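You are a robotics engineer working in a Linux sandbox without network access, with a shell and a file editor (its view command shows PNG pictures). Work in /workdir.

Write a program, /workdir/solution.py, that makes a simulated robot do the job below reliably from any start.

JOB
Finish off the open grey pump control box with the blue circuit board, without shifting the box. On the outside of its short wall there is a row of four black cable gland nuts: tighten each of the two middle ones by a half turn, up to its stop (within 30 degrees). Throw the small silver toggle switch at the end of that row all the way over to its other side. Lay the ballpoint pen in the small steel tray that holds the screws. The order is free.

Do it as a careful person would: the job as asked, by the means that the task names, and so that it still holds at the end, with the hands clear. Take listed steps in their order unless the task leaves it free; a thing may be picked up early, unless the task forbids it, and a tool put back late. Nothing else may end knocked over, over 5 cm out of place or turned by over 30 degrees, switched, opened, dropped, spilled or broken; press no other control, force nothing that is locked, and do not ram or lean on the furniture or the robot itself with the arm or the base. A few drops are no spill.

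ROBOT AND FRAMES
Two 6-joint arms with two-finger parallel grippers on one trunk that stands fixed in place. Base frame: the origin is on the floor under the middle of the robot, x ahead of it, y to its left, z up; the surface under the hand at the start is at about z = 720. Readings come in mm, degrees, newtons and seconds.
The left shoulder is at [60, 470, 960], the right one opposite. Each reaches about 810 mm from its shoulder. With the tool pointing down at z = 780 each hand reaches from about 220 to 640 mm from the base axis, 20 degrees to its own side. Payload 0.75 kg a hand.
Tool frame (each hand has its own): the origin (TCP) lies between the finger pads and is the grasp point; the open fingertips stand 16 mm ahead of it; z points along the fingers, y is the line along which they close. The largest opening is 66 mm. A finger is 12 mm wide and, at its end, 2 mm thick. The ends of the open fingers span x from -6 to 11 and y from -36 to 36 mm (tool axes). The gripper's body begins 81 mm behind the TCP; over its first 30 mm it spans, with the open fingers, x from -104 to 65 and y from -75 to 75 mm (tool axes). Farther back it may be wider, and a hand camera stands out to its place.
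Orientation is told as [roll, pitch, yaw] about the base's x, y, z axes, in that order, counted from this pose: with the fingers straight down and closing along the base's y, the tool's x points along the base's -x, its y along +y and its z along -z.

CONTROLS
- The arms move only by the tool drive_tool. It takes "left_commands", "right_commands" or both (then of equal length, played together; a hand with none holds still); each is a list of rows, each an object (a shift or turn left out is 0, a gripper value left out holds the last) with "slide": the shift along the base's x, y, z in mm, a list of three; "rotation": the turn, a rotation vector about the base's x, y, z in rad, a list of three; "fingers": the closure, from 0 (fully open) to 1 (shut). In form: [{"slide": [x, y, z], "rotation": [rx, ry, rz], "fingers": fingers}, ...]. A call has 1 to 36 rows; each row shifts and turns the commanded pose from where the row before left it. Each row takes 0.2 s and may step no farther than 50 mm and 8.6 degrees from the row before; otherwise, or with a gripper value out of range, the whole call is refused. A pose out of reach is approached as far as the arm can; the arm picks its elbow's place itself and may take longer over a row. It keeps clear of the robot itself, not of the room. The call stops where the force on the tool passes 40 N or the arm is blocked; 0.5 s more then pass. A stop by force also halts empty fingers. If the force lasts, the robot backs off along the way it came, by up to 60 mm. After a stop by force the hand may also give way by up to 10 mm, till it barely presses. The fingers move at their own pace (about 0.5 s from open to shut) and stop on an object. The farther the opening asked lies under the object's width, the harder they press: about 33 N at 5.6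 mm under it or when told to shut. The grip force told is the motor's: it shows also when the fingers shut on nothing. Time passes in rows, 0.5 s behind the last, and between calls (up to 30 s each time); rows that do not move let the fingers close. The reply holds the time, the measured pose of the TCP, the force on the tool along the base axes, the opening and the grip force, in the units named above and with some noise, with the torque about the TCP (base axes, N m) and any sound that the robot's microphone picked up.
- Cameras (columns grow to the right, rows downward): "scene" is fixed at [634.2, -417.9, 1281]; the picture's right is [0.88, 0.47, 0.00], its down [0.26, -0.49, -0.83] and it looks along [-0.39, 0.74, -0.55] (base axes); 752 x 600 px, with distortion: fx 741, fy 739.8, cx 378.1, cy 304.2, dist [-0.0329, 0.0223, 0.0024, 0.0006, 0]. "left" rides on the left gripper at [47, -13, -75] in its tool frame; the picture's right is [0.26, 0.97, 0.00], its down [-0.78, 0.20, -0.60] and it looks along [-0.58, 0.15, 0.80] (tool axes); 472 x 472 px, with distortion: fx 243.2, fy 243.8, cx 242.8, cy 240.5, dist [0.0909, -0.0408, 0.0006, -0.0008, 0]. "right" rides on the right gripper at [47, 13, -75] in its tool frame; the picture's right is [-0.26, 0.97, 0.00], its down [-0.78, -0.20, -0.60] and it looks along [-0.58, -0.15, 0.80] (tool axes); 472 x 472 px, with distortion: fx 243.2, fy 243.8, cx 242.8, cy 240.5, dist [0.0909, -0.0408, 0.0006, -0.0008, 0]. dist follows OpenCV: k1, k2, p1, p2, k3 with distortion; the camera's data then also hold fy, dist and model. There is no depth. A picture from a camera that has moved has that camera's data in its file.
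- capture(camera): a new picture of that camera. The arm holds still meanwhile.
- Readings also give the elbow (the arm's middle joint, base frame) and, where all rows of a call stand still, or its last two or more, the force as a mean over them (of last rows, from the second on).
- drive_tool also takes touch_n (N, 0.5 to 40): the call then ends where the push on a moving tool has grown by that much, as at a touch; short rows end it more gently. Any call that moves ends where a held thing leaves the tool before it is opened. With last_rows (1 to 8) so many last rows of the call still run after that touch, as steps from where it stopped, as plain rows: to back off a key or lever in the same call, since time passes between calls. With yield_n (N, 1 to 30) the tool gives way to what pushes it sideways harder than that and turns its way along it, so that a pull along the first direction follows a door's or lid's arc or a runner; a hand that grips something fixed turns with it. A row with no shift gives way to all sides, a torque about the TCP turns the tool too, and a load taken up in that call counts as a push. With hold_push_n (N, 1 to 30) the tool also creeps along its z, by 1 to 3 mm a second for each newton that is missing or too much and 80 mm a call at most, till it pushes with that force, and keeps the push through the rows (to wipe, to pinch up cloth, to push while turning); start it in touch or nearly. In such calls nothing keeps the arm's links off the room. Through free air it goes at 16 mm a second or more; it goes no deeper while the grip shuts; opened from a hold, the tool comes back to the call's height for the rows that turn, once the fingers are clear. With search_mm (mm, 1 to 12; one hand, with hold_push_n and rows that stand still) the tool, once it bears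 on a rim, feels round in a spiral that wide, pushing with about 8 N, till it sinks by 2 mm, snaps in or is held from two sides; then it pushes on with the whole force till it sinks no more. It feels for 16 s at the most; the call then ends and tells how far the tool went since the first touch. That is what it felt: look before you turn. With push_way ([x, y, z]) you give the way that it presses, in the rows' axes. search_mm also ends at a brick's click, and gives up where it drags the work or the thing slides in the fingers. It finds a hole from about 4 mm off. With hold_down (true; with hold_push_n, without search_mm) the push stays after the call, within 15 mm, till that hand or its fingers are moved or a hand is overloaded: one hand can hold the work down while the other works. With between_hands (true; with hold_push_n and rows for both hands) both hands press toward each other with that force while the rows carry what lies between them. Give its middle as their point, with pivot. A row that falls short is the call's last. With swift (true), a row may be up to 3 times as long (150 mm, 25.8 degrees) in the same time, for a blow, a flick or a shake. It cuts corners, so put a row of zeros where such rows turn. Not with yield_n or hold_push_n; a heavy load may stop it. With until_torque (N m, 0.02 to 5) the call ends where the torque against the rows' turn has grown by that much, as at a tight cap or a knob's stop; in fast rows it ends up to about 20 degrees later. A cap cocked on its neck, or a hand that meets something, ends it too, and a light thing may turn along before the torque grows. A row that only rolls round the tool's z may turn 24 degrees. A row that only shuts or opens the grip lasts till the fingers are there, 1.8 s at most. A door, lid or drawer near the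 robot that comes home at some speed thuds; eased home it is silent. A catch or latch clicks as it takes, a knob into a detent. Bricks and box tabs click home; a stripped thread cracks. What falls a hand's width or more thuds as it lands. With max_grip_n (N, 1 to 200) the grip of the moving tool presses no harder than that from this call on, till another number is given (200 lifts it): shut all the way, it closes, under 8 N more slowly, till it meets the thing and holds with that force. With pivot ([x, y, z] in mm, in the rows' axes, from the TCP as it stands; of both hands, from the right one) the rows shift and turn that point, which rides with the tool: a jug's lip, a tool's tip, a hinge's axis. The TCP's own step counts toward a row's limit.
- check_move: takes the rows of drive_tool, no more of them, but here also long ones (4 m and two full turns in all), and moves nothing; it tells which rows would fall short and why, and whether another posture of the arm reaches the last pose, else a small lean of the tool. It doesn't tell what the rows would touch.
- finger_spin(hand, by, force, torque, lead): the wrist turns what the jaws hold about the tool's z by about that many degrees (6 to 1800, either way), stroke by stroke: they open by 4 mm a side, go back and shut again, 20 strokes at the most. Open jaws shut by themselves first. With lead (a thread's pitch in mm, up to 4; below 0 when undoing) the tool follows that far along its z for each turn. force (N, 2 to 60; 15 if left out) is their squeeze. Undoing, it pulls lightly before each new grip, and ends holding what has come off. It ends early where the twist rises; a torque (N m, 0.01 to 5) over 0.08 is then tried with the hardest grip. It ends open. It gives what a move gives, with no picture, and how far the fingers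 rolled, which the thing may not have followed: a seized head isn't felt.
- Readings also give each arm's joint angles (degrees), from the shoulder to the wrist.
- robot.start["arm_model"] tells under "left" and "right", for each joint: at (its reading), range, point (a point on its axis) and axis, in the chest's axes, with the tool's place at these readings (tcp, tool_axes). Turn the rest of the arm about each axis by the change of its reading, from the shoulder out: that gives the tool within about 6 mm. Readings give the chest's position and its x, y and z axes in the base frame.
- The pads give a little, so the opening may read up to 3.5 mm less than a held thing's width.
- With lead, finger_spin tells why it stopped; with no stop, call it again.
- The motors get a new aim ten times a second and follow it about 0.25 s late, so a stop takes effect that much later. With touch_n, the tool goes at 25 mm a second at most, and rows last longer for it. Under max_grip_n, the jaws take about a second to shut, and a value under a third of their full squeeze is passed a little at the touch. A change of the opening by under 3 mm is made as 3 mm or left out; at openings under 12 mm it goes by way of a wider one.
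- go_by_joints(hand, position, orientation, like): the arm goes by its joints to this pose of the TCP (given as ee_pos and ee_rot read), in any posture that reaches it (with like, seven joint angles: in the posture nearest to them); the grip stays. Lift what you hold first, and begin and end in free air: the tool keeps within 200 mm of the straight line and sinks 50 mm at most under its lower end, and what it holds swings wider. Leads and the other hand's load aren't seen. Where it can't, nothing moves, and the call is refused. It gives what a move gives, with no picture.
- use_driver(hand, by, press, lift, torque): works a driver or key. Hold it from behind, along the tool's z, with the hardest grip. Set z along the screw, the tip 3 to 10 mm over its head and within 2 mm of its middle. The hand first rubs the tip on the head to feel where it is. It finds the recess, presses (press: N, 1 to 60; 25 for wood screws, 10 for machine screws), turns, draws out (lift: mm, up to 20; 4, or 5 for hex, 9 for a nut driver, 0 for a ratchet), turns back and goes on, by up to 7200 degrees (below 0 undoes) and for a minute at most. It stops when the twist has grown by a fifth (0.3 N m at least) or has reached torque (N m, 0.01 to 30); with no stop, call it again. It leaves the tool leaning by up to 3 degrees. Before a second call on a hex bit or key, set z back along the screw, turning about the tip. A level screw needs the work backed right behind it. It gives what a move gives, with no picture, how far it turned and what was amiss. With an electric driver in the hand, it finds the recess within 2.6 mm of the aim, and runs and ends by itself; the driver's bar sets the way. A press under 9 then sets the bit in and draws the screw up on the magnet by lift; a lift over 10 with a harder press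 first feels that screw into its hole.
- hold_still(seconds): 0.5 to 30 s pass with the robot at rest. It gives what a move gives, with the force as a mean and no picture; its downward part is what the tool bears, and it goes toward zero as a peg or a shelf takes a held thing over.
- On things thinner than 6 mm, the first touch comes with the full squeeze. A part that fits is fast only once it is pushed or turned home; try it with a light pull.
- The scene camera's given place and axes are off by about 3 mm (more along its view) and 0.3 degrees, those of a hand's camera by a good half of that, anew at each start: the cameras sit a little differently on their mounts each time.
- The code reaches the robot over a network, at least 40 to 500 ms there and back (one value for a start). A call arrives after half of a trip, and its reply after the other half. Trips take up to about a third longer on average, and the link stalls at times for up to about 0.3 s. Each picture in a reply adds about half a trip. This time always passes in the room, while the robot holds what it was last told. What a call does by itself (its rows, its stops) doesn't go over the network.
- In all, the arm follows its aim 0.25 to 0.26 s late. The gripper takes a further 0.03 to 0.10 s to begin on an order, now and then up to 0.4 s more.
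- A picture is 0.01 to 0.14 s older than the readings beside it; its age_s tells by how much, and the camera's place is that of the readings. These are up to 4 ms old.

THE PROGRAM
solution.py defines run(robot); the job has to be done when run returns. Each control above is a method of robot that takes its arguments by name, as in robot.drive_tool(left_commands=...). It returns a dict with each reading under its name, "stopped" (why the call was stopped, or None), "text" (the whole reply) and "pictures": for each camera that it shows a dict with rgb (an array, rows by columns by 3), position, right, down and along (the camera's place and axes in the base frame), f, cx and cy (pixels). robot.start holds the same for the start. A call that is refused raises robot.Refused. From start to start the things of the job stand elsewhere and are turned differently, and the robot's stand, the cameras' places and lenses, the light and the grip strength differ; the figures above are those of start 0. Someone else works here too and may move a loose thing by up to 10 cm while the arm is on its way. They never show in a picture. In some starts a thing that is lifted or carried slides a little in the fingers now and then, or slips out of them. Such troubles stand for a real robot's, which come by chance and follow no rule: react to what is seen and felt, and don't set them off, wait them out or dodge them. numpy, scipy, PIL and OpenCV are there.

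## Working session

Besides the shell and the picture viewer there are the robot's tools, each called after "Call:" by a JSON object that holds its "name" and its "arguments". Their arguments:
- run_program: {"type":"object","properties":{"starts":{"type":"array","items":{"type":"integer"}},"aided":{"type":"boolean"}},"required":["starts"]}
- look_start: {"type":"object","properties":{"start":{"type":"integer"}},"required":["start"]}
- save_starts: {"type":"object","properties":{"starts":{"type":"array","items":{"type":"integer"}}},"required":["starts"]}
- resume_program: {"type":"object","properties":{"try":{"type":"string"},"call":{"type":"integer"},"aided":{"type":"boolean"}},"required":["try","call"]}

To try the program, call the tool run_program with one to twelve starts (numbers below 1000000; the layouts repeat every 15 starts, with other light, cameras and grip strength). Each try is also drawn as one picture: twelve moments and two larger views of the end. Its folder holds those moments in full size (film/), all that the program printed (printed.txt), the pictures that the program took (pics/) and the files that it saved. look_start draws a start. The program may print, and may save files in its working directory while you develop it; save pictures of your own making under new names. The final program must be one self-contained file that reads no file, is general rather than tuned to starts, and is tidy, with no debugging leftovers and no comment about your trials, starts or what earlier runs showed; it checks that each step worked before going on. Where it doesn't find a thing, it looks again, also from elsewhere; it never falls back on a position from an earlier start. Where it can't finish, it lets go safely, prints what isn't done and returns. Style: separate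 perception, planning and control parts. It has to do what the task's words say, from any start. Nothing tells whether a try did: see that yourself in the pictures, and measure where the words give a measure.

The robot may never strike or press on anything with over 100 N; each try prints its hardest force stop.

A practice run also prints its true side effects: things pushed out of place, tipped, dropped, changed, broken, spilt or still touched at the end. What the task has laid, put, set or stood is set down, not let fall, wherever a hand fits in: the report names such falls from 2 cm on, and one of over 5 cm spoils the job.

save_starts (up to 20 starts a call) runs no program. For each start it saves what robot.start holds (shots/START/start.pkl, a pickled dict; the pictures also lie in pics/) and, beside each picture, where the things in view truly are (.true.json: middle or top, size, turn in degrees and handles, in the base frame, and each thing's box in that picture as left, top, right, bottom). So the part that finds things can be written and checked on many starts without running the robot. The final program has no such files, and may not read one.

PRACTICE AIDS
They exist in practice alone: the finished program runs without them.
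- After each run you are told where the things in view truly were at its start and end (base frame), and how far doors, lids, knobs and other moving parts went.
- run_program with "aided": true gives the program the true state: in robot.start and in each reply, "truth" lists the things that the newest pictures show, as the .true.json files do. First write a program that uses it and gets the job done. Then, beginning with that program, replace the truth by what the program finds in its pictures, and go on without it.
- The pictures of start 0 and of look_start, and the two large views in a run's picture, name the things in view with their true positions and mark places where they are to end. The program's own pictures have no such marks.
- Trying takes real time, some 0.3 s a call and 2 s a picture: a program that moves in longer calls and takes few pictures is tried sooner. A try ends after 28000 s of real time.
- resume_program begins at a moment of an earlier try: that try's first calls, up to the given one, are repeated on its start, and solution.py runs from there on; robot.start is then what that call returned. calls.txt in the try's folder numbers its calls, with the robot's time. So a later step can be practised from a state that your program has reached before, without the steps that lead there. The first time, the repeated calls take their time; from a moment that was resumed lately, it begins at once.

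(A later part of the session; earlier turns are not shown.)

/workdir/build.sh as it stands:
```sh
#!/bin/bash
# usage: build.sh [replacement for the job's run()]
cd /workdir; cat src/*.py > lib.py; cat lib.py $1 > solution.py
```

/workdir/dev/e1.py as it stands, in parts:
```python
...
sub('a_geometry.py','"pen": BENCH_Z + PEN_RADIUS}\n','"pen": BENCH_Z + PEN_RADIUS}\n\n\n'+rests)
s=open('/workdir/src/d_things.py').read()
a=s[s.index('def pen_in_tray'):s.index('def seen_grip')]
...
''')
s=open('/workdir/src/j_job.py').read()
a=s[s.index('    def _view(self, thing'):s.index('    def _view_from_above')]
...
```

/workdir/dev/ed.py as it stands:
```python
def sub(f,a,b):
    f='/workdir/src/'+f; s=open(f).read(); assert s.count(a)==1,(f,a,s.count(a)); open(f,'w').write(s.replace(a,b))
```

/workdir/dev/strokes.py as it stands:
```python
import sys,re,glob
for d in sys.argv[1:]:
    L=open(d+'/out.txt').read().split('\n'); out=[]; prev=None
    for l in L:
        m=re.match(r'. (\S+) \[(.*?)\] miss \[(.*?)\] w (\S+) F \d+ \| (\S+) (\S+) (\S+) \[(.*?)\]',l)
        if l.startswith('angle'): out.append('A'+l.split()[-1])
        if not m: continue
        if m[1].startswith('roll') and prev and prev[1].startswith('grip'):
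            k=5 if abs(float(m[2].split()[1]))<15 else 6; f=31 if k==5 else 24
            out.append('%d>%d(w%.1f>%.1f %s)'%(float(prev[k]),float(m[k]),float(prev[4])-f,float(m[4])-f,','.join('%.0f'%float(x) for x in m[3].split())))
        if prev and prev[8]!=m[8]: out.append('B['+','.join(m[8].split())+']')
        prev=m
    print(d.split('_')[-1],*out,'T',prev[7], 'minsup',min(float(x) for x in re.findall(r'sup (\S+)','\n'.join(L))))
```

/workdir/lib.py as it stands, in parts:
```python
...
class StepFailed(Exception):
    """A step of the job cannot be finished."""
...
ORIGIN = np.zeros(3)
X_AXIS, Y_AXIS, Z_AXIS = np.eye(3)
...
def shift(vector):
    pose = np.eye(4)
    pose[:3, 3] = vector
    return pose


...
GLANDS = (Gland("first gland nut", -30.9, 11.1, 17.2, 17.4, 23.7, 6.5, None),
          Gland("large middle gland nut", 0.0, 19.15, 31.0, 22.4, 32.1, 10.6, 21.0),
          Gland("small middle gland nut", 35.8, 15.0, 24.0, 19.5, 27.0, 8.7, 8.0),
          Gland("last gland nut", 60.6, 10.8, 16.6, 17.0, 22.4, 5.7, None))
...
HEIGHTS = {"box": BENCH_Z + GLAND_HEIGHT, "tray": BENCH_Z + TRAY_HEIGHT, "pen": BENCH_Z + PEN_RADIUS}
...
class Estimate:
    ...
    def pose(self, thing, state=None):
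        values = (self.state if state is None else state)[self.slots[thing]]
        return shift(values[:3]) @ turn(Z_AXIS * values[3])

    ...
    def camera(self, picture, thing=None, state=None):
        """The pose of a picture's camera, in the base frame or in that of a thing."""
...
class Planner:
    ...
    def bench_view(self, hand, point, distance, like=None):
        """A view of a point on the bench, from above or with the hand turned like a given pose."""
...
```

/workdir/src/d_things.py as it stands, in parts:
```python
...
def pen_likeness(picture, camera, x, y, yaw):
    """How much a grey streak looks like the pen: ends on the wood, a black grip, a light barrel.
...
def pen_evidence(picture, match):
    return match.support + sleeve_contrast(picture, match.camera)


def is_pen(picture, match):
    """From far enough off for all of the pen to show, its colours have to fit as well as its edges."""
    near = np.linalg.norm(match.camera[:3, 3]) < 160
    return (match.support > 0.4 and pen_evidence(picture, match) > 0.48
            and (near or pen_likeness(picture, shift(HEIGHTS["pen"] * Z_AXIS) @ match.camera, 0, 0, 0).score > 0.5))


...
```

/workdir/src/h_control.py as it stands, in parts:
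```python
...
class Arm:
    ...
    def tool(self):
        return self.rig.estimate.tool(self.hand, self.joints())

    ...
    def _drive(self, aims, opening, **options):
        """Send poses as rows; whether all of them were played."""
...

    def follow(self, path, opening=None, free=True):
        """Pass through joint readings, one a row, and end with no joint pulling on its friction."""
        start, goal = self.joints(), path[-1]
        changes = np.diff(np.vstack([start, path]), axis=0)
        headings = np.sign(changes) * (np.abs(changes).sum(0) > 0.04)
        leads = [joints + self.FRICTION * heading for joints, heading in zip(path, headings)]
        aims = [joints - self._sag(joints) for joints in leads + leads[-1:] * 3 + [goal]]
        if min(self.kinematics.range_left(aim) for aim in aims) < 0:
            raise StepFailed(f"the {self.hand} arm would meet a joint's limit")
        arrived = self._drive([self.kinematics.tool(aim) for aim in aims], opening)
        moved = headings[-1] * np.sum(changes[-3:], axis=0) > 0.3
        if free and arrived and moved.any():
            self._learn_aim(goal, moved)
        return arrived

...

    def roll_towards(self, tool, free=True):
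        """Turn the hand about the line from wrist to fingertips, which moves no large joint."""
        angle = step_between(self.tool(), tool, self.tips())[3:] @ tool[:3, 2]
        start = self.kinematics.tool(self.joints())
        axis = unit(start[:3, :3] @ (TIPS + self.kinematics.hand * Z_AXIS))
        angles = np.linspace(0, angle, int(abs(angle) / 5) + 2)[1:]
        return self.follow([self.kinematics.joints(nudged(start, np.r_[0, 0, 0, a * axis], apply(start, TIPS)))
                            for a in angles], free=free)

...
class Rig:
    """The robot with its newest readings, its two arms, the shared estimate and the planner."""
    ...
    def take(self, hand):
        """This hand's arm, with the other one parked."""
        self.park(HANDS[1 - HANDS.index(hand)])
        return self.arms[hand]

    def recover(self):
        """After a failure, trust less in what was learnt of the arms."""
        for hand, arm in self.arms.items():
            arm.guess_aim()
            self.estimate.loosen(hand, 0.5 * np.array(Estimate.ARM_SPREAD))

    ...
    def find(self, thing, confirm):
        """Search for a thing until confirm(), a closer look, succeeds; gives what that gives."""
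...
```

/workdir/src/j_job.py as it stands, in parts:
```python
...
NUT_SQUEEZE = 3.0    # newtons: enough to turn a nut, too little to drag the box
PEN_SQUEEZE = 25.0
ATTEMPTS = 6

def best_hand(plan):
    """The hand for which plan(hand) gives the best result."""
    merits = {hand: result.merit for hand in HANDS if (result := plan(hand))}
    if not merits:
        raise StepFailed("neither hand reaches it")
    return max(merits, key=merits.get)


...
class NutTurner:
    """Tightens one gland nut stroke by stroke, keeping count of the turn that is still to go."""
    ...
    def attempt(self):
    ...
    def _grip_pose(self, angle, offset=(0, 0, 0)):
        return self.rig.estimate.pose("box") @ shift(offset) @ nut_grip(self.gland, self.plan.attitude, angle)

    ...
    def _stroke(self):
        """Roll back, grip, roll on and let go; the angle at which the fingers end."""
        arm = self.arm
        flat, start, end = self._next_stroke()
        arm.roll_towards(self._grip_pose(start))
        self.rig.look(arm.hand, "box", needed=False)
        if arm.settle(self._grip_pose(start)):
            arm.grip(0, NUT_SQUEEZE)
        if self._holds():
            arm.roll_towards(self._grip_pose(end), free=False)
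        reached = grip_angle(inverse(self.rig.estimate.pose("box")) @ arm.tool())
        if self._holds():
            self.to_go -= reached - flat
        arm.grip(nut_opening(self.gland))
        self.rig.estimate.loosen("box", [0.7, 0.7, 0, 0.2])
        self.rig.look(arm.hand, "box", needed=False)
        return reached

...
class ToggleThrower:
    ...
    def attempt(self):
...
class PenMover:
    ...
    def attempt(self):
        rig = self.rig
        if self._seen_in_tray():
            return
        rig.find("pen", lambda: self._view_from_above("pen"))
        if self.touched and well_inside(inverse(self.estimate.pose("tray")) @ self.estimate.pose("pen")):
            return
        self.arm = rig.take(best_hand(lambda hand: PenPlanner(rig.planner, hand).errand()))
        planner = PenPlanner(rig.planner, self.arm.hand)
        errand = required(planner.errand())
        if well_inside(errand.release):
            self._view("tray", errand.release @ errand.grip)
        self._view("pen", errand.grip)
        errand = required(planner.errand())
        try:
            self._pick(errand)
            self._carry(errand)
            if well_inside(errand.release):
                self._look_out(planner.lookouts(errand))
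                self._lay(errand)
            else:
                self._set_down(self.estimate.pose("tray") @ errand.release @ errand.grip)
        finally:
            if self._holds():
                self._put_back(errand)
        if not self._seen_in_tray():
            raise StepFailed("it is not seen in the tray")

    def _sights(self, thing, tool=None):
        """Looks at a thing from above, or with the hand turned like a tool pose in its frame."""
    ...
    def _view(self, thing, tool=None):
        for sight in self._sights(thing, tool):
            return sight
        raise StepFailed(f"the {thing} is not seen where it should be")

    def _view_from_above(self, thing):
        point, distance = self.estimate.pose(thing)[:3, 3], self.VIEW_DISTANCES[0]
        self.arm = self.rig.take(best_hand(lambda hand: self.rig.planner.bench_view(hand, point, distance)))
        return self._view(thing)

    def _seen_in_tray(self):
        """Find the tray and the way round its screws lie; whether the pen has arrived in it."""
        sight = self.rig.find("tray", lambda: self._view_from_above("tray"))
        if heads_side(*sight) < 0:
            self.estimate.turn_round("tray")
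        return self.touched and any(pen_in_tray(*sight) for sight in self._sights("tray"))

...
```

```bash
cd /workdir/dev; cat x6.py; python3 - <<'EOF'
from ed import sub
sub('h_control.py','''    def follow(self, path, opening=None, free=True):
        """Pass through joint readings, one a row, and end with no joint pulling on its friction."""
''','''    def follow(self, path, opening=None, free=True, press=ORIGIN):
        """Pass through joint readings, one a row, and end with no joint pulling on its friction.

        press shifts the aim on the way, so that the soft arm pushes lightly in that direction.
        """
''')
sub('h_control.py','''        arrived = self._drive([self.kinematics.tool(aim) for aim in aims], opening)
''','''        *way, end = map(self.kinematics.tool, aims)
        arrived = self._drive([shift(press) @ aim for aim in way] + [end], opening)
''')
sub('h_control.py','def roll_towards(self, tool, free=True):','def roll_towards(self, tool, **options):')
sub('h_control.py','for a in angles], free=free)','for a in angles], **options)')
sub('j_job.py','''            arm.roll_towards(self._grip_pose(end), free=False)
''','''            inwards = self.rig.estimate.pose("box")[:3, 0]
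            arm.roll_towards(self._grip_pose(end), free=False, press=NUT_PRESS * inwards)
''')
sub('j_job.py','''PEN_SQUEEZE = 25.0
''','''NUT_PRESS = 3.5      # of the aim towards the wall, as the nut's dome wedges the fingers outwards
PEN_SQUEEZE = 25.0
''')
# pen: identity only at the first look, and the tray first
sub('d_things.py','''    """From far enough off for all of the pen to show, its colours have to fit as well as its edges."""
    near = np.linalg.norm(match.camera[:3, 3]) < 160
    return (match.support > 0.4 and pen_evidence(picture, match) > 0.48
            and (near or pen_likeness(picture, shift(HEIGHTS["pen"] * Z_AXIS) @ match.camera, 0, 0, 0).score > 0.5))
''','''    return match.support > 0.4 and pen_evidence(picture, match) > 0.48


def has_pen_colours(picture, camera):
    """Tells the pen from other things with like edges; all of it has to show."""
    return pen_likeness(picture, shift(HEIGHTS["pen"] * Z_AXIS) @ camera, 0, 0, 0).score > 0.4
''')
sub('j_job.py','''        rig.find("pen", lambda: self._view_from_above("pen"))
''','''        rig.find("pen", self._confirm_pen)
''')
sub('j_job.py','''    def _view_from_above(self, thing):
        point, distance = self.estimate.pose(thing)[:3, 3], self.VIEW_DISTANCES[0]
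        self.arm = self.rig.take(best_hand(lambda hand: self.rig.planner.bench_view(hand, point, distance)))
        return self._view(thing)
''','''    def _take_arm_over(self, thing):
        point, distance = self.estimate.pose(thing)[:3, 3], self.VIEW_DISTANCES[0]
        self.arm = self.rig.take(best_hand(lambda hand: self.rig.planner.bench_view(hand, point, distance)))

    def _confirm_tray(self):
        self._take_arm_over("tray")
        return self._view("tray")

    def _confirm_pen(self):
        """The slim pen tells an arm's height poorly, so each arm looks at the tray before it."""
        last_arm = self.arm
        self._take_arm_over("pen")
        if self.arm is not last_arm:
            next(self._sights("tray"), None)
        if not any(has_pen_colours(*sight) for sight in self._sights("pen")):
            raise StepFailed("the pen is not seen where it should be")
''')
sub('j_job.py','''self.rig.find("tray", lambda: self._view_from_above("tray"))''','''self.rig.find("tray", self._confirm_tray)''')
EOF
cat > x8.py <<'EOF'


def run(robot):
    rig = Rig(robot)
    step = NutTurner(rig, GLANDS[2])
    for _ in range(3):
        try:
            step.attempt(); break
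        except StepFailed:
            rig.recover()
EOF
cd ..; ./build.sh "dev/x8.py dev/hook.py"; python3 -c "import solution" ; rm -f out.txt
```

```text
NutTurner.attempt=ToggleThrower.attempt=lambda self:None
```

Call:
{"name": "run_program", "arguments": {"starts": [216,218,66,68], "aided": true}}

```text
start 216: the program ran to its end; ended at 101 s after 55 calls; force stops 0; side effects: none; picture: runs/029_start216/film.png
truly, at the start (base frame, mm): ballpoint pen middle [223.0, -68.0, 724.0], turned 53.0 degrees; screw tray middle [345.0, 100.0, 728.0], turned -178.0 degrees; pump gland nut middle [530.0, -166.0, 767.0], turned to 0.0 degrees (shut 0.0, open 180.0); solar gland nut middle [561.0, -148.0, 767.0], turned to 0.0 degrees (shut 0.0, open 180.0); mode switch middle [595.0, -121.0, 784.0], turned to -25.0 degrees (shut -25.0, open 25.0); knurled cover screw middle [341.0, 113.0, 728.0], turned -130.0 degrees; knurled cover screw middle [340.0, 136.0, 728.0], turned -130.0 degrees; knurled cover screw middle [342.0, 90.0, 728.0], turned -130.0 degrees; knurled cover screw middle [343.0, 67.0, 728.0], turned -130.0 degrees; sensor gland nut middle [506.0, -186.0, 767.0], turned to 0.0 degrees (shut 0.0, open 180.0); minus array plug middle [440.0, -199.0, 729.0], turned 127.0 degrees; speed knob middle [552.0, -285.0, 773.0], turned to 0.0 degrees (shut 0.0, open 270.0); timer knob middle [570.0, -312.0, 773.0], turned to 0.0 degrees (shut 0.0, open 270.0); plus array plug middle [246.0, -346.0, 729.0], turned -45.0 degrees; battery gland nut middle [583.0, -136.0, 767.0], turned to 0.0 degrees (shut 0.0, open 180.0); pump control box middle [634.0, -279.0, 759.0], turned -147.0 degrees
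truly, at the end (base frame, mm): ballpoint pen middle [223.0, -68.0, 724.0], turned 53.0 degrees; screw tray middle [345.0, 100.0, 728.0], turned -178.0 degrees; pump gland nut middle [529.0, -167.0, 767.0], turned to 0.0 degrees (shut 0.0, open 180.0); solar gland nut middle [561.0, -149.0, 767.0], turned to 180.0 degrees (shut 0.0, open 180.0); mode switch middle [594.0, -121.0, 784.0], turned to -25.0 degrees (shut -25.0, open 25.0); battery gland nut middle [583.0, -137.0, 767.0], turned to 0.0 degrees (shut 0.0, open 180.0); sensor gland nut middle [505.0, -187.0, 767.0], turned to 0.0 degrees (shut 0.0, open 180.0); V terminal screw middle [586.0, -218.0, 766.0], turned to 0.0 degrees (shut 0.0, open 360.0); W terminal screw middle [578.0, -223.0, 766.0], turned to 0.0 degrees (shut 0.0, open 360.0); U terminal screw middle [594.0, -213.0, 766.0], turned to 0.0 degrees (shut 0.0, open 360.0); WELL terminal screw middle [566.0, -232.0, 766.0], turned to 0.0 degrees (shut 0.0, open 360.0); P- terminal screw middle [608.0, -205.0, 766.0], turned to 0.0 degrees (shut 0.0, open 360.0); COM1 terminal screw middle [558.0, -237.0, 766.0], turned to 0.0 degrees (shut 0.0, open 360.0); P+ terminal screw middle [616.0, -200.0, 766.0], turned to 0.0 degrees (shut 0.0, open 360.0); COM2 terminal screw middle [550.0, -243.0, 766.0], turned to 0.0 degrees (shut 0.0, open 360.0); B- terminal screw middle [624.0, -195.0, 766.0], turned to 0.0 degrees (shut 0.0, open 360.0)
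truly, parts that move: pump gland nut turns from 0 (shut) to 180 (open) degrees: 0 at the start, 0 to 0 on the way, 0 at the end; solar gland nut turns from 0 (shut) to 180 (open) degrees: 0 at the start, 0 to 180 on the way, 180 at the end; mode switch turns from -25 (shut) to 25 (open) degrees: -25 at the start, -25 to -25 on the way, -25 at the end; sensor gland nut turns from 0 (shut) to 180 (open) degrees: 0 at the start, 0 to 0 on the way, 0 at the end; speed knob turns from 0 (shut) to 270 (open) degrees: 0 at the start, 0 to 0 on the way, 0 at the end; timer knob turns from 0 (shut) to 270 (open) degrees: 0 at the start, 0 to 0 on the way, 0 at the end; battery gland nut turns from 0 (shut) to 180 (open) degrees: 0 at the start, 0 to 0 on the way, 0 at the end; W terminal screw turns from 0 (shut) to 360 (open) degrees: 0 at the start, 0 to 0 on the way, 0 at the end

start 218: the program ran to its end; ended at 93 s after 48 calls; force stops 0; side effects: none; picture: runs/029_start218/film.png
truly, at the start (base frame, mm): ballpoint pen middle [282.0, 59.0, 724.0], turned -16.0 degrees; screw tray middle [506.0, 45.0, 728.0], turned 121.0 degrees; pump gland nut middle [530.0, -166.0, 767.0], turned to 0.0 degrees (shut 0.0, open 180.0); solar gland nut middle [561.0, -148.0, 767.0], turned to 0.0 degrees (shut 0.0, open 180.0); mode switch middle [595.0, -121.0, 784.0], turned to -25.0 degrees (shut -25.0, open 25.0); knurled cover screw middle [476.0, 31.0, 728.0], turned 169.0 degrees; knurled cover screw middle [496.0, 43.0, 728.0], turned 169.0 degrees; knurled cover screw middle [515.0, 55.0, 728.0], turned 169.0 degrees; knurled cover screw middle [535.0, 67.0, 728.0], turned 169.0 degrees; black array lead middle [671.0, 82.0, 723.0];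 minus array plug middle [440.0, -199.0, 729.0], turned 126.0 degrees; sensor gland nut middle [506.0, -186.0, 767.0], turned to 0.0 degrees (shut 0.0, open 180.0); plus array plug middle [246.0, -346.0, 729.0], turned -45.0 degrees; battery gland nut middle [583.0, -137.0, 767.0], turned to 0.0 degrees (shut 0.0, open 180.0); W fork lug middle [744.0, 111.0, 724.0], turned -78.0 degrees; COM1 terminal screw middle [558.0, -237.0, 766.0], turned to 0.0 degrees (shut 0.0, open 360.0)
truly, at the end (base frame, mm): ballpoint pen middle [282.0, 59.0, 724.0], turned -16.0 degrees; screw tray middle [506.0, 45.0, 728.0], turned 121.0 degrees; pump gland nut middle [529.0, -167.0, 767.0], turned to 0.0 degrees (shut 0.0, open 180.0); solar gland nut middle [560.0, -149.0, 767.0], turned to 180.0 degrees (shut 0.0, open 180.0); mode switch middle [593.0, -121.0, 784.0], turned to -25.0 degrees (shut -25.0, open 25.0); battery gland nut middle [582.0, -137.0, 767.0], turned to 0.0 degrees (shut 0.0, open 180.0); sensor gland nut middle [505.0, -187.0, 767.0], turned to 0.0 degrees (shut 0.0, open 180.0); V terminal screw middle [586.0, -218.0, 766.0], turned to 0.0 degrees (shut 0.0, open 360.0); W terminal screw middle [578.0, -223.0, 766.0], turned to 0.0 degrees (shut 0.0, open 360.0); U terminal screw middle [594.0, -213.0, 766.0], turned to 0.0 degrees (shut 0.0, open 360.0); WELL terminal screw middle [566.0, -232.0, 766.0], turned to 0.0 degrees (shut 0.0, open 360.0); P- terminal screw middle [608.0, -205.0, 766.0], turned to 0.0 degrees (shut 0.0, open 360.0); COM1 terminal screw middle [558.0, -238.0, 766.0], turned to 0.0 degrees (shut 0.0, open 360.0); P+ terminal screw middle [616.0, -200.0, 766.0], turned to 0.0 degrees (shut 0.0, open 360.0); COM2 terminal screw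 middle [550.0, -243.0, 766.0], turned to 0.0 degrees (shut 0.0, open 360.0); B- terminal screw middle [624.0, -195.0, 766.0], turned to 0.0 degrees (shut 0.0, open 360.0)
truly, parts that move: pump gland nut turns from 0 (shut) to 180 (open) degrees: 0 at the start, 0 to 0 on the way, 0 at the end; solar gland nut turns from 0 (shut) to 180 (open) degrees: 0 at the start, 0 to 180 on the way, 180 at the end; mode switch turns from -25 (shut) to 25 (open) degrees: -25 at the start, -25 to -25 on the way, -25 at the end; sensor gland nut turns from 0 (shut) to 180 (open) degrees: 0 at the start, 0 to 0 on the way, 0 at the end; battery gland nut turns from 0 (shut) to 180 (open) degrees: 0 at the start, 0 to 0 on the way, 0 at the end; COM1 terminal screw turns from 0 (shut) to 360 (open) degrees: 0 at the start, 0 to 0 on the way, 0 at the end; WELL terminal screw turns from 0 (shut) to 360 (open) degrees: 0 at the start, 0 to 0 on the way, 0 at the end; W terminal screw turns from 0 (shut) to 360 (open) degrees: 0 at the start, 0 to 0 on the way, 0 at the end

start 66: the program ran to its end; ended at 109 s after 54 calls; force stops 0; side effects: none; picture: runs/029_start66/film.png
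truly, at the start (base frame, mm): ballpoint pen middle [223.0, -68.0, 724.0], turned 53.0 degrees; screw tray middle [345.0, 100.0, 728.0], turned -178.0 degrees; pump gland nut middle [530.0, -166.0, 767.0], turned to 0.0 degrees (shut 0.0, open 180.0); solar gland nut middle [561.0, -148.0, 767.0], turned to 0.0 degrees (shut 0.0, open 180.0); mode switch middle [595.0, -121.0, 784.0], turned to -25.0 degrees (shut -25.0, open 25.0); sensor gland nut middle [506.0, -186.0, 767.0], turned to 0.0 degrees (shut 0.0, open 180.0); minus array plug middle [440.0, -199.0, 729.0], turned 127.0 degrees; knurled cover screw middle [341.0, 113.0, 728.0], turned -130.0 degrees; knurled cover screw middle [342.0, 90.0, 728.0], turned -130.0 degrees; knurled cover screw middle [340.0, 136.0, 728.0], turned -130.0 degrees; knurled cover screw middle [343.0, 67.0, 728.0], turned -130.0 degrees; TANK terminal screw middle [542.0, -247.0, 766.0], turned to 0.0 degrees (shut 0.0, open 360.0); COM2 terminal screw middle [550.0, -242.0, 766.0], turned to 0.0 degrees (shut 0.0, open 360.0); speed knob middle [552.0, -285.0, 773.0], turned to 0.0 degrees (shut 0.0, open 270.0); COM1 terminal screw middle [558.0, -236.0, 766.0], turned to 0.0 degrees (shut 0.0, open 360.0); WELL terminal screw middle [566.0, -231.0, 766.0], turned to 0.0 degrees (shut 0.0, open 360.0)
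truly, at the end (base frame, mm): ballpoint pen middle [223.0, -68.0, 724.0], turned 53.0 degrees; screw tray middle [345.0, 100.0, 728.0], turned -178.0 degrees; pump gland nut middle [530.0, -166.0, 767.0], turned to 0.0 degrees (shut 0.0, open 180.0); solar gland nut middle [561.0, -148.0, 767.0], turned to 180.0 degrees (shut 0.0, open 180.0); mode switch middle [594.0, -121.0, 784.0], turned to -25.0 degrees (shut -25.0, open 25.0); battery gland nut middle [583.0, -137.0, 767.0], turned to 0.0 degrees (shut 0.0, open 180.0); sensor gland nut middle [506.0, -186.0, 767.0], turned to 0.0 degrees (shut 0.0, open 180.0); V terminal screw middle [587.0, -217.0, 766.0], turned to 0.0 degrees (shut 0.0, open 360.0); W terminal screw middle [579.0, -223.0, 766.0], turned to 0.0 degrees (shut 0.0, open 360.0); U terminal screw middle [595.0, -212.0, 766.0], turned to 0.0 degrees (shut 0.0, open 360.0); WELL terminal screw middle [566.0, -232.0, 766.0], turned to 0.0 degrees (shut 0.0, open 360.0); P- terminal screw middle [609.0, -205.0, 766.0], turned to 0.0 degrees (shut 0.0, open 360.0); COM1 terminal screw middle [558.0, -237.0, 766.0], turned to 0.0 degrees (shut 0.0, open 360.0); P+ terminal screw middle [617.0, -199.0, 766.0], turned to 0.0 degrees (shut 0.0, open 360.0); COM2 terminal screw middle [550.0, -242.0, 766.0], turned to 0.0 degrees (shut 0.0, open 360.0); B- terminal screw middle [625.0, -194.0, 766.0], turned to 0.0 degrees (shut 0.0, open 360.0)
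truly, parts that move: pump gland nut turns from 0 (shut) to 180 (open) degrees: 0 at the start, 0 to 0 on the way, 0 at the end; solar gland nut turns from 0 (shut) to 180 (open) degrees: 0 at the start, 0 to 180 on the way, 180 at the end; mode switch turns from -25 (shut) to 25 (open) degrees: -25 at the start, -25 to -25 on the way, -25 at the end; sensor gland nut turns from 0 (shut) to 180 (open) degrees: 0 at the start, 0 to 0 on the way, 0 at the end; TANK terminal screw turns from 0 (shut) to 360 (open) degrees: 0 at the start, 0 to 0 on the way, 0 at the end; COM2 terminal screw turns from 0 (shut) to 360 (open) degrees: 0 at the start, 0 to 0 on the way, 0 at the end; speed knob turns from 0 (shut) to 270 (open) degrees: 0 at the start, 0 to 0 on the way, 0 at the end; COM1 terminal screw turns from 0 (shut) to 360 (open) degrees: 0 at the start, 0 to 0 on the way, 0 at the end

start 68: the program ran to its end; ended at 116 s after 52 calls; force stops 0; side effects: none; picture: runs/029_start68/film.png
truly, at the start (base frame, mm): ballpoint pen middle [282.0, 59.0, 724.0], turned -16.0 degrees; screw tray middle [506.0, 45.0, 728.0], turned 121.0 degrees; pump gland nut middle [530.0, -166.0, 767.0], turned to 0.0 degrees (shut 0.0, open 180.0); solar gland nut middle [561.0, -148.0, 767.0], turned to 0.0 degrees (shut 0.0, open 180.0); mode switch middle [595.0, -121.0, 784.0], turned to -25.0 degrees (shut -25.0, open 25.0); knurled cover screw middle [476.0, 31.0, 728.0], turned 169.0 degrees; knurled cover screw middle [496.0, 43.0, 728.0], turned 169.0 degrees; knurled cover screw middle [515.0, 55.0, 728.0], turned 169.0 degrees; knurled cover screw middle [535.0, 67.0, 728.0], turned 169.0 degrees; sensor gland nut middle [506.0,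 -186.0, 767.0], turned to 0.0 degrees (shut 0.0, open 180.0); minus array plug middle [440.0, -199.0, 729.0], turned 127.0 degrees; battery gland nut middle [583.0, -136.0, 767.0], turned to 0.0 degrees (shut 0.0, open 180.0); black array lead middle [671.0, 82.0, 723.0]; plus array plug middle [246.0, -346.0, 729.0], turned -45.0 degrees; TANK terminal screw middle [542.0, -247.0, 766.0], turned to 0.0 degrees (shut 0.0, open 360.0); COM2 terminal screw middle [550.0, -242.0, 766.0], turned to 0.0 degrees (shut 0.0, open 360.0)
truly, at the end (base frame, mm): ballpoint pen middle [282.0, 59.0, 724.0], turned -16.0 degrees; screw tray middle [506.0, 45.0, 728.0], turned 121.0 degrees; pump gland nut middle [530.0, -166.0, 767.0], turned to 0.0 degrees (shut 0.0, open 180.0); solar gland nut middle [561.0, -148.0, 767.0], turned to 180.0 degrees (shut 0.0, open 180.0); mode switch middle [595.0, -121.0, 784.0], turned to -25.0 degrees (shut -25.0, open 25.0); battery gland nut middle [583.0, -136.0, 767.0], turned to 0.0 degrees (shut 0.0, open 180.0); sensor gland nut middle [506.0, -186.0, 767.0], turned to 0.0 degrees (shut 0.0, open 180.0); V terminal screw middle [587.0, -217.0, 766.0], turned to 0.0 degrees (shut 0.0, open 360.0); W terminal screw middle [579.0, -222.0, 766.0], turned to 0.0 degrees (shut 0.0, open 360.0); U terminal screw middle [595.0, -212.0, 766.0], turned to 0.0 degrees (shut 0.0, open 360.0); WELL terminal screw middle [566.0, -231.0, 766.0], turned to 0.0 degrees (shut 0.0, open 360.0); P- terminal screw middle [609.0, -204.0, 766.0], turned to 0.0 degrees (shut 0.0, open 360.0); COM1 terminal screw middle [558.0, -236.0, 766.0], turned to 0.0 degrees (shut 0.0, open 360.0); P+ terminal screw middle [617.0, -199.0, 766.0], turned to 0.0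 degrees (shut 0.0, open 360.0); COM2 terminal screw middle [550.0, -242.0, 766.0], turned to 0.0 degrees (shut 0.0, open 360.0); B- terminal screw middle [625.0, -194.0, 766.0], turned to 0.0 degrees (shut 0.0, open 360.0)
truly, parts that move: pump gland nut turns from 0 (shut) to 180 (open) degrees: 0 at the start, 0 to 0 on the way, 0 at the end; solar gland nut turns from 0 (shut) to 180 (open) degrees: 0 at the start, 0 to 180 on the way, 180 at the end; mode switch turns from -25 (shut) to 25 (open) degrees: -25 at the start, -25 to -25 on the way, -25 at the end; sensor gland nut turns from 0 (shut) to 180 (open) degrees: 0 at the start, 0 to 0 on the way, 0 at the end; battery gland nut turns from 0 (shut) to 180 (open) degrees: 0 at the start, 0 to 0 on the way, 0 at the end; TANK terminal screw turns from 0 (shut) to 360 (open) degrees: 0 at the start, 0 to 0 on the way, 0 at the end; COM2 terminal screw turns from 0 (shut) to 360 (open) degrees: 0 at the start, 0 to 0 on the way, 0 at the end; COM1 terminal screw turns from 0 (shut) to 360 (open) degrees: 0 at the start, 0 to 0 on the way, 0 at the end
```

```bash
cd /workdir; python3 dev/strokes.py runs/029_* | cut -c1-700
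```

```text
start216 0>26(w2.2>2.2 -2,0,1) 26>85(w1.9>3.2 0,0,1) 85>144(w2.2>3.5 1,-1,-1) B[0,-1,0] 144>144(w16.6>16.6 -1,1,1) 145>180(w1.6>4.2 0,2,2) A8 A7 T -25.0 minsup 0.52
start218 0>28(w2.2>1.9 -1,0,1) 28>87(w1.7>-0.5 -2,1,3) 87>151(w1.9>3.3 1,-1,-2) B[-1,-1,0] 151>180(w1.7>4.1 0,0,2) A3 A6 T -25.0 minsup 0.56
start66 0>29(w2.4>2.9 -1,0,1) 29>90(w1.9>3.4 1,-0,-0) 90>90(w16.3>16.3 -1,1,0) 90>147(w1.4>2.4 -0,0,1) 147>180(w1.7>4.3 1,0,1) A8 A8 T -25.0 minsup 0.52
start68 0>30(w1.3>1.6 0,-0,0) 30>30(w16.6>16.6 -0,-0,-0) 30>90(w1.9>2.2 -2,-1,-0) 90>90(w16.3>16.3 0,-1,-1) 90>150(w1.6>1.9 -1,-0,1) 150>180(w1.9>3.8 -1,-1,1) A7 A7 T -25.0 minsup 0.56
```

```bash
cd /workdir; python3 - <<'EOF'
import glob
for i,f in enumerate(sorted(glob.glob('src/*.py'))):
    s=open(f).read().strip('\n')+'\n'
    open(f,'w').write(('\n\n' if i else '')+s)
EOF
./build.sh dev/hook.py; cp -r src src_bak2
```

```text
(no output)
```

Call:
{"name": "run_program", "arguments": {"starts": [216,222,223,224,225,231,233,237,238,229,235,246], "aided": true}}

```text
start 216: the program ran to its end; ended at 591 s after 257 calls; force stops 0; side effects: none; picture: runs/030_start216/film.png
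truly, at the start (base frame, mm): ballpoint pen middle [223.0, -68.0, 724.0], turned 53.0 degrees; screw tray middle [345.0, 100.0, 728.0], turned -178.0 degrees; pump gland nut middle [530.0, -166.0, 767.0], turned to 0.0 degrees (shut 0.0, open 180.0); solar gland nut middle [561.0, -148.0, 767.0], turned to 0.0 degrees (shut 0.0, open 180.0); mode switch middle [595.0, -121.0, 784.0], turned to -25.0 degrees (shut -25.0, open 25.0); knurled cover screw middle [341.0, 113.0, 728.0], turned -130.0 degrees; knurled cover screw middle [340.0, 136.0, 728.0], turned -130.0 degrees; knurled cover screw middle [342.0, 90.0, 728.0], turned -130.0 degrees; knurled cover screw middle [343.0, 67.0, 728.0], turned -130.0 degrees; sensor gland nut middle [506.0, -186.0, 767.0], turned to 0.0 degrees (shut 0.0, open 180.0); minus array plug middle [440.0, -199.0, 729.0], turned 127.0 degrees; speed knob middle [552.0, -285.0, 773.0], turned to 0.0 degrees (shut 0.0, open 270.0); timer knob middle [570.0, -312.0, 773.0], turned to 0.0 degrees (shut 0.0, open 270.0); plus array plug middle [246.0, -346.0, 729.0], turned -45.0 degrees; battery gland nut middle [583.0, -136.0, 767.0], turned to 0.0 degrees (shut 0.0, open 180.0); pump control box middle [634.0, -279.0, 759.0], turned -147.0 degrees
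truly, at the end (base frame, mm): ballpoint pen middle [356.0, 119.0, 735.0], turned 108.0 degrees; screw tray middle [345.0, 101.0, 728.0], turned -178.0 degrees; pump gland nut middle [529.0, -169.0, 767.0], turned to 180.0 degrees (shut 0.0, open 180.0); solar gland nut middle [560.0, -151.0, 767.0], turned to 180.0 degrees (shut 0.0, open 180.0); mode switch middle [593.0, -123.0, 772.0], turned to 25.0 degrees (shut -25.0, open 25.0); fuse carrier middle [335.0, -653.0, 799.0], turned -135.0 degrees; plus array plug middle [246.0, -346.0, 729.0], turned -45.0 degrees; P+ fork lug middle [191.0, -481.0, 724.0], turned 69.0 degrees; terminal screwdriver middle [219.0, -554.0, 732.0], turned -43.0 degrees; control box cover middle [504.0, -464.0, 731.0], turned -145.0 degrees; isolator switch middle [238.0, -702.0, 794.0], turned to 0.0 degrees (shut 0.0, open 90.0); speed knob middle [553.0, -289.0, 773.0], turned to 0.0 degrees (shut 0.0, open 270.0); timer knob middle [571.0, -315.0, 773.0], turned to 0.0 degrees (shut 0.0, open 270.0); minus array plug middle [440.0, -199.0, 729.0], turned 127.0 degrees; sensor gland nut middle [505.0, -190.0, 767.0], turned to 0.0 degrees (shut 0.0, open 180.0); red array lead middle [68.0, -553.0, 723.0]
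truly, parts that move: pump gland nut turns from 0 (shut) to 180 (open) degrees: 0 at the start, 0 to 180 on the way, 180 at the end; solar gland nut turns from 0 (shut) to 180 (open) degrees: 0 at the start, 0 to 180 on the way, 180 at the end; mode switch turns from -25 (shut) to 25 (open) degrees: -25 at the start, -25 to 25 on the way, 25 at the end; sensor gland nut turns from 0 (shut) to 180 (open) degrees: 0 at the start, 0 to 0 on the way, 0 at the end; speed knob turns from 0 (shut) to 270 (open) degrees: 0 at the start, 0 to 0 on the way, 0 at the end; timer knob turns from 0 (shut) to 270 (open) degrees: 0 at the start, 0 to 0 on the way, 0 at the end; battery gland nut turns from 0 (shut) to 180 (open) degrees: 0 at the start, 0 to 0 on the way, 0 at the end; COM1 terminal screw turns from 0 (shut) to 360 (open) degrees: 0 at the start, 0 to 0 on the way, 0 at the end

start 222: the program ran to its end; ended at 431 s after 184 calls; force stops 0; side effects: none; picture: runs/030_start222/film.png
truly, at the start (base frame, mm): ballpoint pen middle [356.0, -64.0, 724.0], turned 74.0 degrees; screw tray middle [350.0, 91.0, 728.0], turned 61.0 degrees; pump gland nut middle [592.0, 57.0, 767.0], turned to 0.0 degrees (shut 0.0, open 180.0); solar gland nut middle [602.0, 92.0, 767.0], turned to 0.0 degrees (shut 0.0, open 180.0); mode switch middle [606.0, 135.0, 784.0], turned to -25.0 degrees (shut -25.0, open 25.0); knurled cover screw middle [343.0, 99.0, 728.0], turned 109.0 degrees; knurled cover screw middle [323.0, 110.0, 728.0], turned 109.0 degrees; knurled cover screw middle [363.0, 88.0, 728.0], turned 109.0 degrees; knurled cover screw middle [383.0, 77.0, 728.0], turned 109.0 degrees; black array lead middle [517.0, 332.0, 723.0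]; battery gland nut middle [609.0, 116.0, 767.0], turned to 0.0 degrees (shut 0.0, open 180.0); minus array plug middle [551.0, -30.0, 729.0], turned 171.0 degrees; sensor gland nut middle [589.0, 26.0, 767.0], turned to 0.0 degrees (shut 0.0, open 180.0); plus array plug middle [518.0, -271.0, 729.0], turned 0.0 degrees; W fork lug middle [548.0, 405.0, 724.0], turned -33.0 degrees; V fork lug middle [580.0, 405.0, 724.0], turned -27.0 degrees
truly, at the end (base frame, mm): ballpoint pen middle [328.0, 91.0, 736.0], turned 137.0 degrees; screw tray middle [350.0, 91.0, 728.0], turned 61.0 degrees; pump gland nut middle [602.0, 61.0, 767.0], turned to 180.0 degrees (shut 0.0, open 180.0); solar gland nut middle [612.0, 96.0, 767.0], turned to 180.0 degrees (shut 0.0, open 180.0); mode switch middle [617.0, 138.0, 772.0], turned to 25.0 degrees (shut -25.0, open 25.0); black array lead middle [517.0, 332.0, 723.0]; W fork lug middle [548.0, 405.0, 724.0], turned -33.0 degrees; plus array plug middle [518.0, -271.0, 729.0], turned 0.0 degrees; red array lead middle [540.0, -543.0, 723.0]; V fork lug middle [580.0, 405.0, 724.0], turned -27.0 degrees; P+ fork lug middle [575.0, -405.0, 724.0], turned 114.0 degrees; U fork lug middle [612.0, 405.0, 724.0], turned -22.0 degrees; knurled cover screw middle [323.0, 110.0, 728.0], turned 109.0 degrees
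truly, parts that move: pump gland nut turns from 0 (shut) to 180 (open) degrees: 0 at the start, 0 to 180 on the way, 180 at the end; solar gland nut turns from 0 (shut) to 180 (open) degrees: 0 at the start, 0 to 180 on the way, 180 at the end; mode switch turns from -25 (shut) to 25 (open) degrees: -25 at the start, -25 to 25 on the way, 25 at the end; battery gland nut turns from 0 (shut) to 180 (open) degrees: 0 at the start, 0 to 0 on the way, 0 at the end; sensor gland nut turns from 0 (shut) to 180 (open) degrees: 0 at the start, 0 to 0 on the way, 0 at the end; P+ terminal screw turns from 0 (shut) to 360 (open) degrees: 0 at the start, 0 to 0 on the way, 0 at the end; W terminal screw turns from 0 (shut) to 360 (open) degrees: 0 at the start, 0 to 0 on the way, 0 at the end; V terminal screw turns from 0 (shut) to 360 (open) degrees: 0 at the start, 0 to 0 on the way, 0 at the end

start 223: the program ran to its end; ended at 533 s after 179 calls; force stops 0; side effects: none; picture: runs/030_start223/film.png
truly, at the start (base frame, mm): ballpoint pen middle [227.0, -241.0, 724.0], turned -59.0 degrees; screw tray middle [361.0, 92.0, 728.0], turned 126.0 degrees; pump gland nut middle [542.0, -92.0, 767.0], turned to 0.0 degrees (shut 0.0, open 180.0); solar gland nut middle [552.0, -58.0, 767.0], turned to 0.0 degrees (shut 0.0, open 180.0); mode switch middle [556.0, -15.0, 784.0], turned to -25.0 degrees (shut -25.0, open 25.0); knurled cover screw middle [351.0, 89.0, 728.0], turned 175.0 degrees; knurled cover screw middle [332.0, 75.0, 728.0], turned 175.0 degrees; knurled cover screw middle [369.0, 102.0, 728.0], turned 175.0 degrees; knurled cover screw middle [388.0, 116.0, 728.0], turned 175.0 degrees; minus array plug middle [501.0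, -180.0, 729.0], turned 171.0 degrees; sensor gland nut middle [539.0, -124.0, 767.0], turned to 0.0 degrees (shut 0.0, open 180.0); black array lead middle [467.0, 182.0, 723.0]; plus array plug middle [469.0, -421.0, 729.0], turned 0.0 degrees; battery gland nut middle [559.0, -34.0, 767.0], turned to 0.0 degrees (shut 0.0, open 180.0); speed knob middle [642.0, -161.0, 773.0], turned to 0.0 degrees (shut 0.0, open 270.0); W fork lug middle [498.0, 255.0, 724.0], turned -33.0 degrees
truly, at the end (base frame, mm): ballpoint pen middle [390.0, 97.0, 737.0], turned -130.0 degrees; screw tray middle [361.0, 92.0, 728.0], turned 126.0 degrees; pump gland nut middle [545.0, -85.0, 767.0], turned to 180.0 degrees (shut 0.0, open 180.0); solar gland nut middle [556.0, -51.0, 767.0], turned to 180.0 degrees (shut 0.0, open 180.0); mode switch middle [561.0, -8.0, 772.0], turned to 25.0 degrees (shut -25.0, open 25.0); plus array plug middle [469.0, -421.0, 729.0], turned 0.0 degrees; P- fork lug middle [463.0, 526.0, 724.0], turned -5.0 degrees; W fork lug middle [498.0, 255.0, 724.0], turned -33.0 degrees; P+ fork lug middle [525.0, -555.0, 724.0], turned 114.0 degrees; V fork lug middle [530.0, 255.0, 724.0], turned -27.0 degrees; black array lead middle [467.0, 182.0, 723.0]; minus array plug middle [501.0, -180.0, 729.0], turned 172.0 degrees; U fork lug middle [562.0, 255.0, 724.0], turned -22.0 degrees; knurled cover screw middle [388.0, 116.0, 728.0], turned 175.0 degrees
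truly, parts that move: pump gland nut turns from 0 (shut) to 180 (open) degrees: 0 at the start, 0 to 180 on the way, 180 at the end; solar gland nut turns from 0 (shut) to 180 (open) degrees: 0 at the start, 0 to 180 on the way, 180 at the end; mode switch turns from -25 (shut) to 25 (open) degrees: -25 at the start, -25 to 25 on the way, 25 at the end; sensor gland nut turns from 0 (shut) to 180 (open) degrees: 0 at the start, 0 to 0 on the way, 0 at the end; battery gland nut turns from 0 (shut) to 180 (open) degrees: 0 at the start, 0 to 0 on the way, 0 at the end; speed knob turns from 0 (shut) to 270 (open) degrees: 0 at the start, 0 to 0 on the way, 0 at the end; timer knob turns from 0 (shut) to 270 (open) degrees: 0 at the start, 0 to 0 on the way, 0 at the end; COM1 terminal screw turns from 0 (shut) to 360 (open) degrees: 0 at the start, 0 to 0 on the way, 0 at the end

start 224: the program ran to its end; ended at 431 s after 179 calls; force stops 0; side effects: none; picture: runs/030_start224/film.png
truly, at the start (base frame, mm): ballpoint pen middle [252.0, -107.0, 724.0], turned -17.0 degrees; screw tray middle [252.0, 58.0, 728.0], turned -16.0 degrees; pump gland nut middle [542.0, 8.0, 767.0], turned to 0.0 degrees (shut 0.0, open 180.0); solar gland nut middle [552.0, 42.0, 767.0], turned to 0.0 degrees (shut 0.0, open 180.0); mode switch middle [556.0, 85.0, 784.0], turned to -25.0 degrees (shut -25.0, open 25.0); black array lead middle [467.0, 282.0, 723.0]; knurled cover screw middle [265.0, 89.0, 728.0], turned 32.0 degrees; knurled cover screw middle [258.0, 67.0, 728.0], turned 32.0 degrees; battery gland nut middle [559.0, 66.0, 767.0], turned to 0.0 degrees (shut 0.0, open 180.0); knurled cover screw middle [252.0, 45.0, 728.0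], turned 32.0 degrees; knurled cover screw middle [246.0, 23.0, 728.0], turned 32.0 degrees; W fork lug middle [498.0, 355.0, 724.0], turned -33.0 degrees; sensor gland nut middle [539.0, -24.0, 767.0], turned to 0.0 degrees (shut 0.0, open 180.0); V fork lug middle [530.0, 355.0, 724.0], turned -27.0 degrees; B+ terminal screw middle [631.0, 64.0, 766.0], turned to 0.0 degrees (shut 0.0, open 360.0); B- terminal screw middle [629.0, 55.0, 766.0], turned to 0.0 degrees (shut 0.0, open 360.0)
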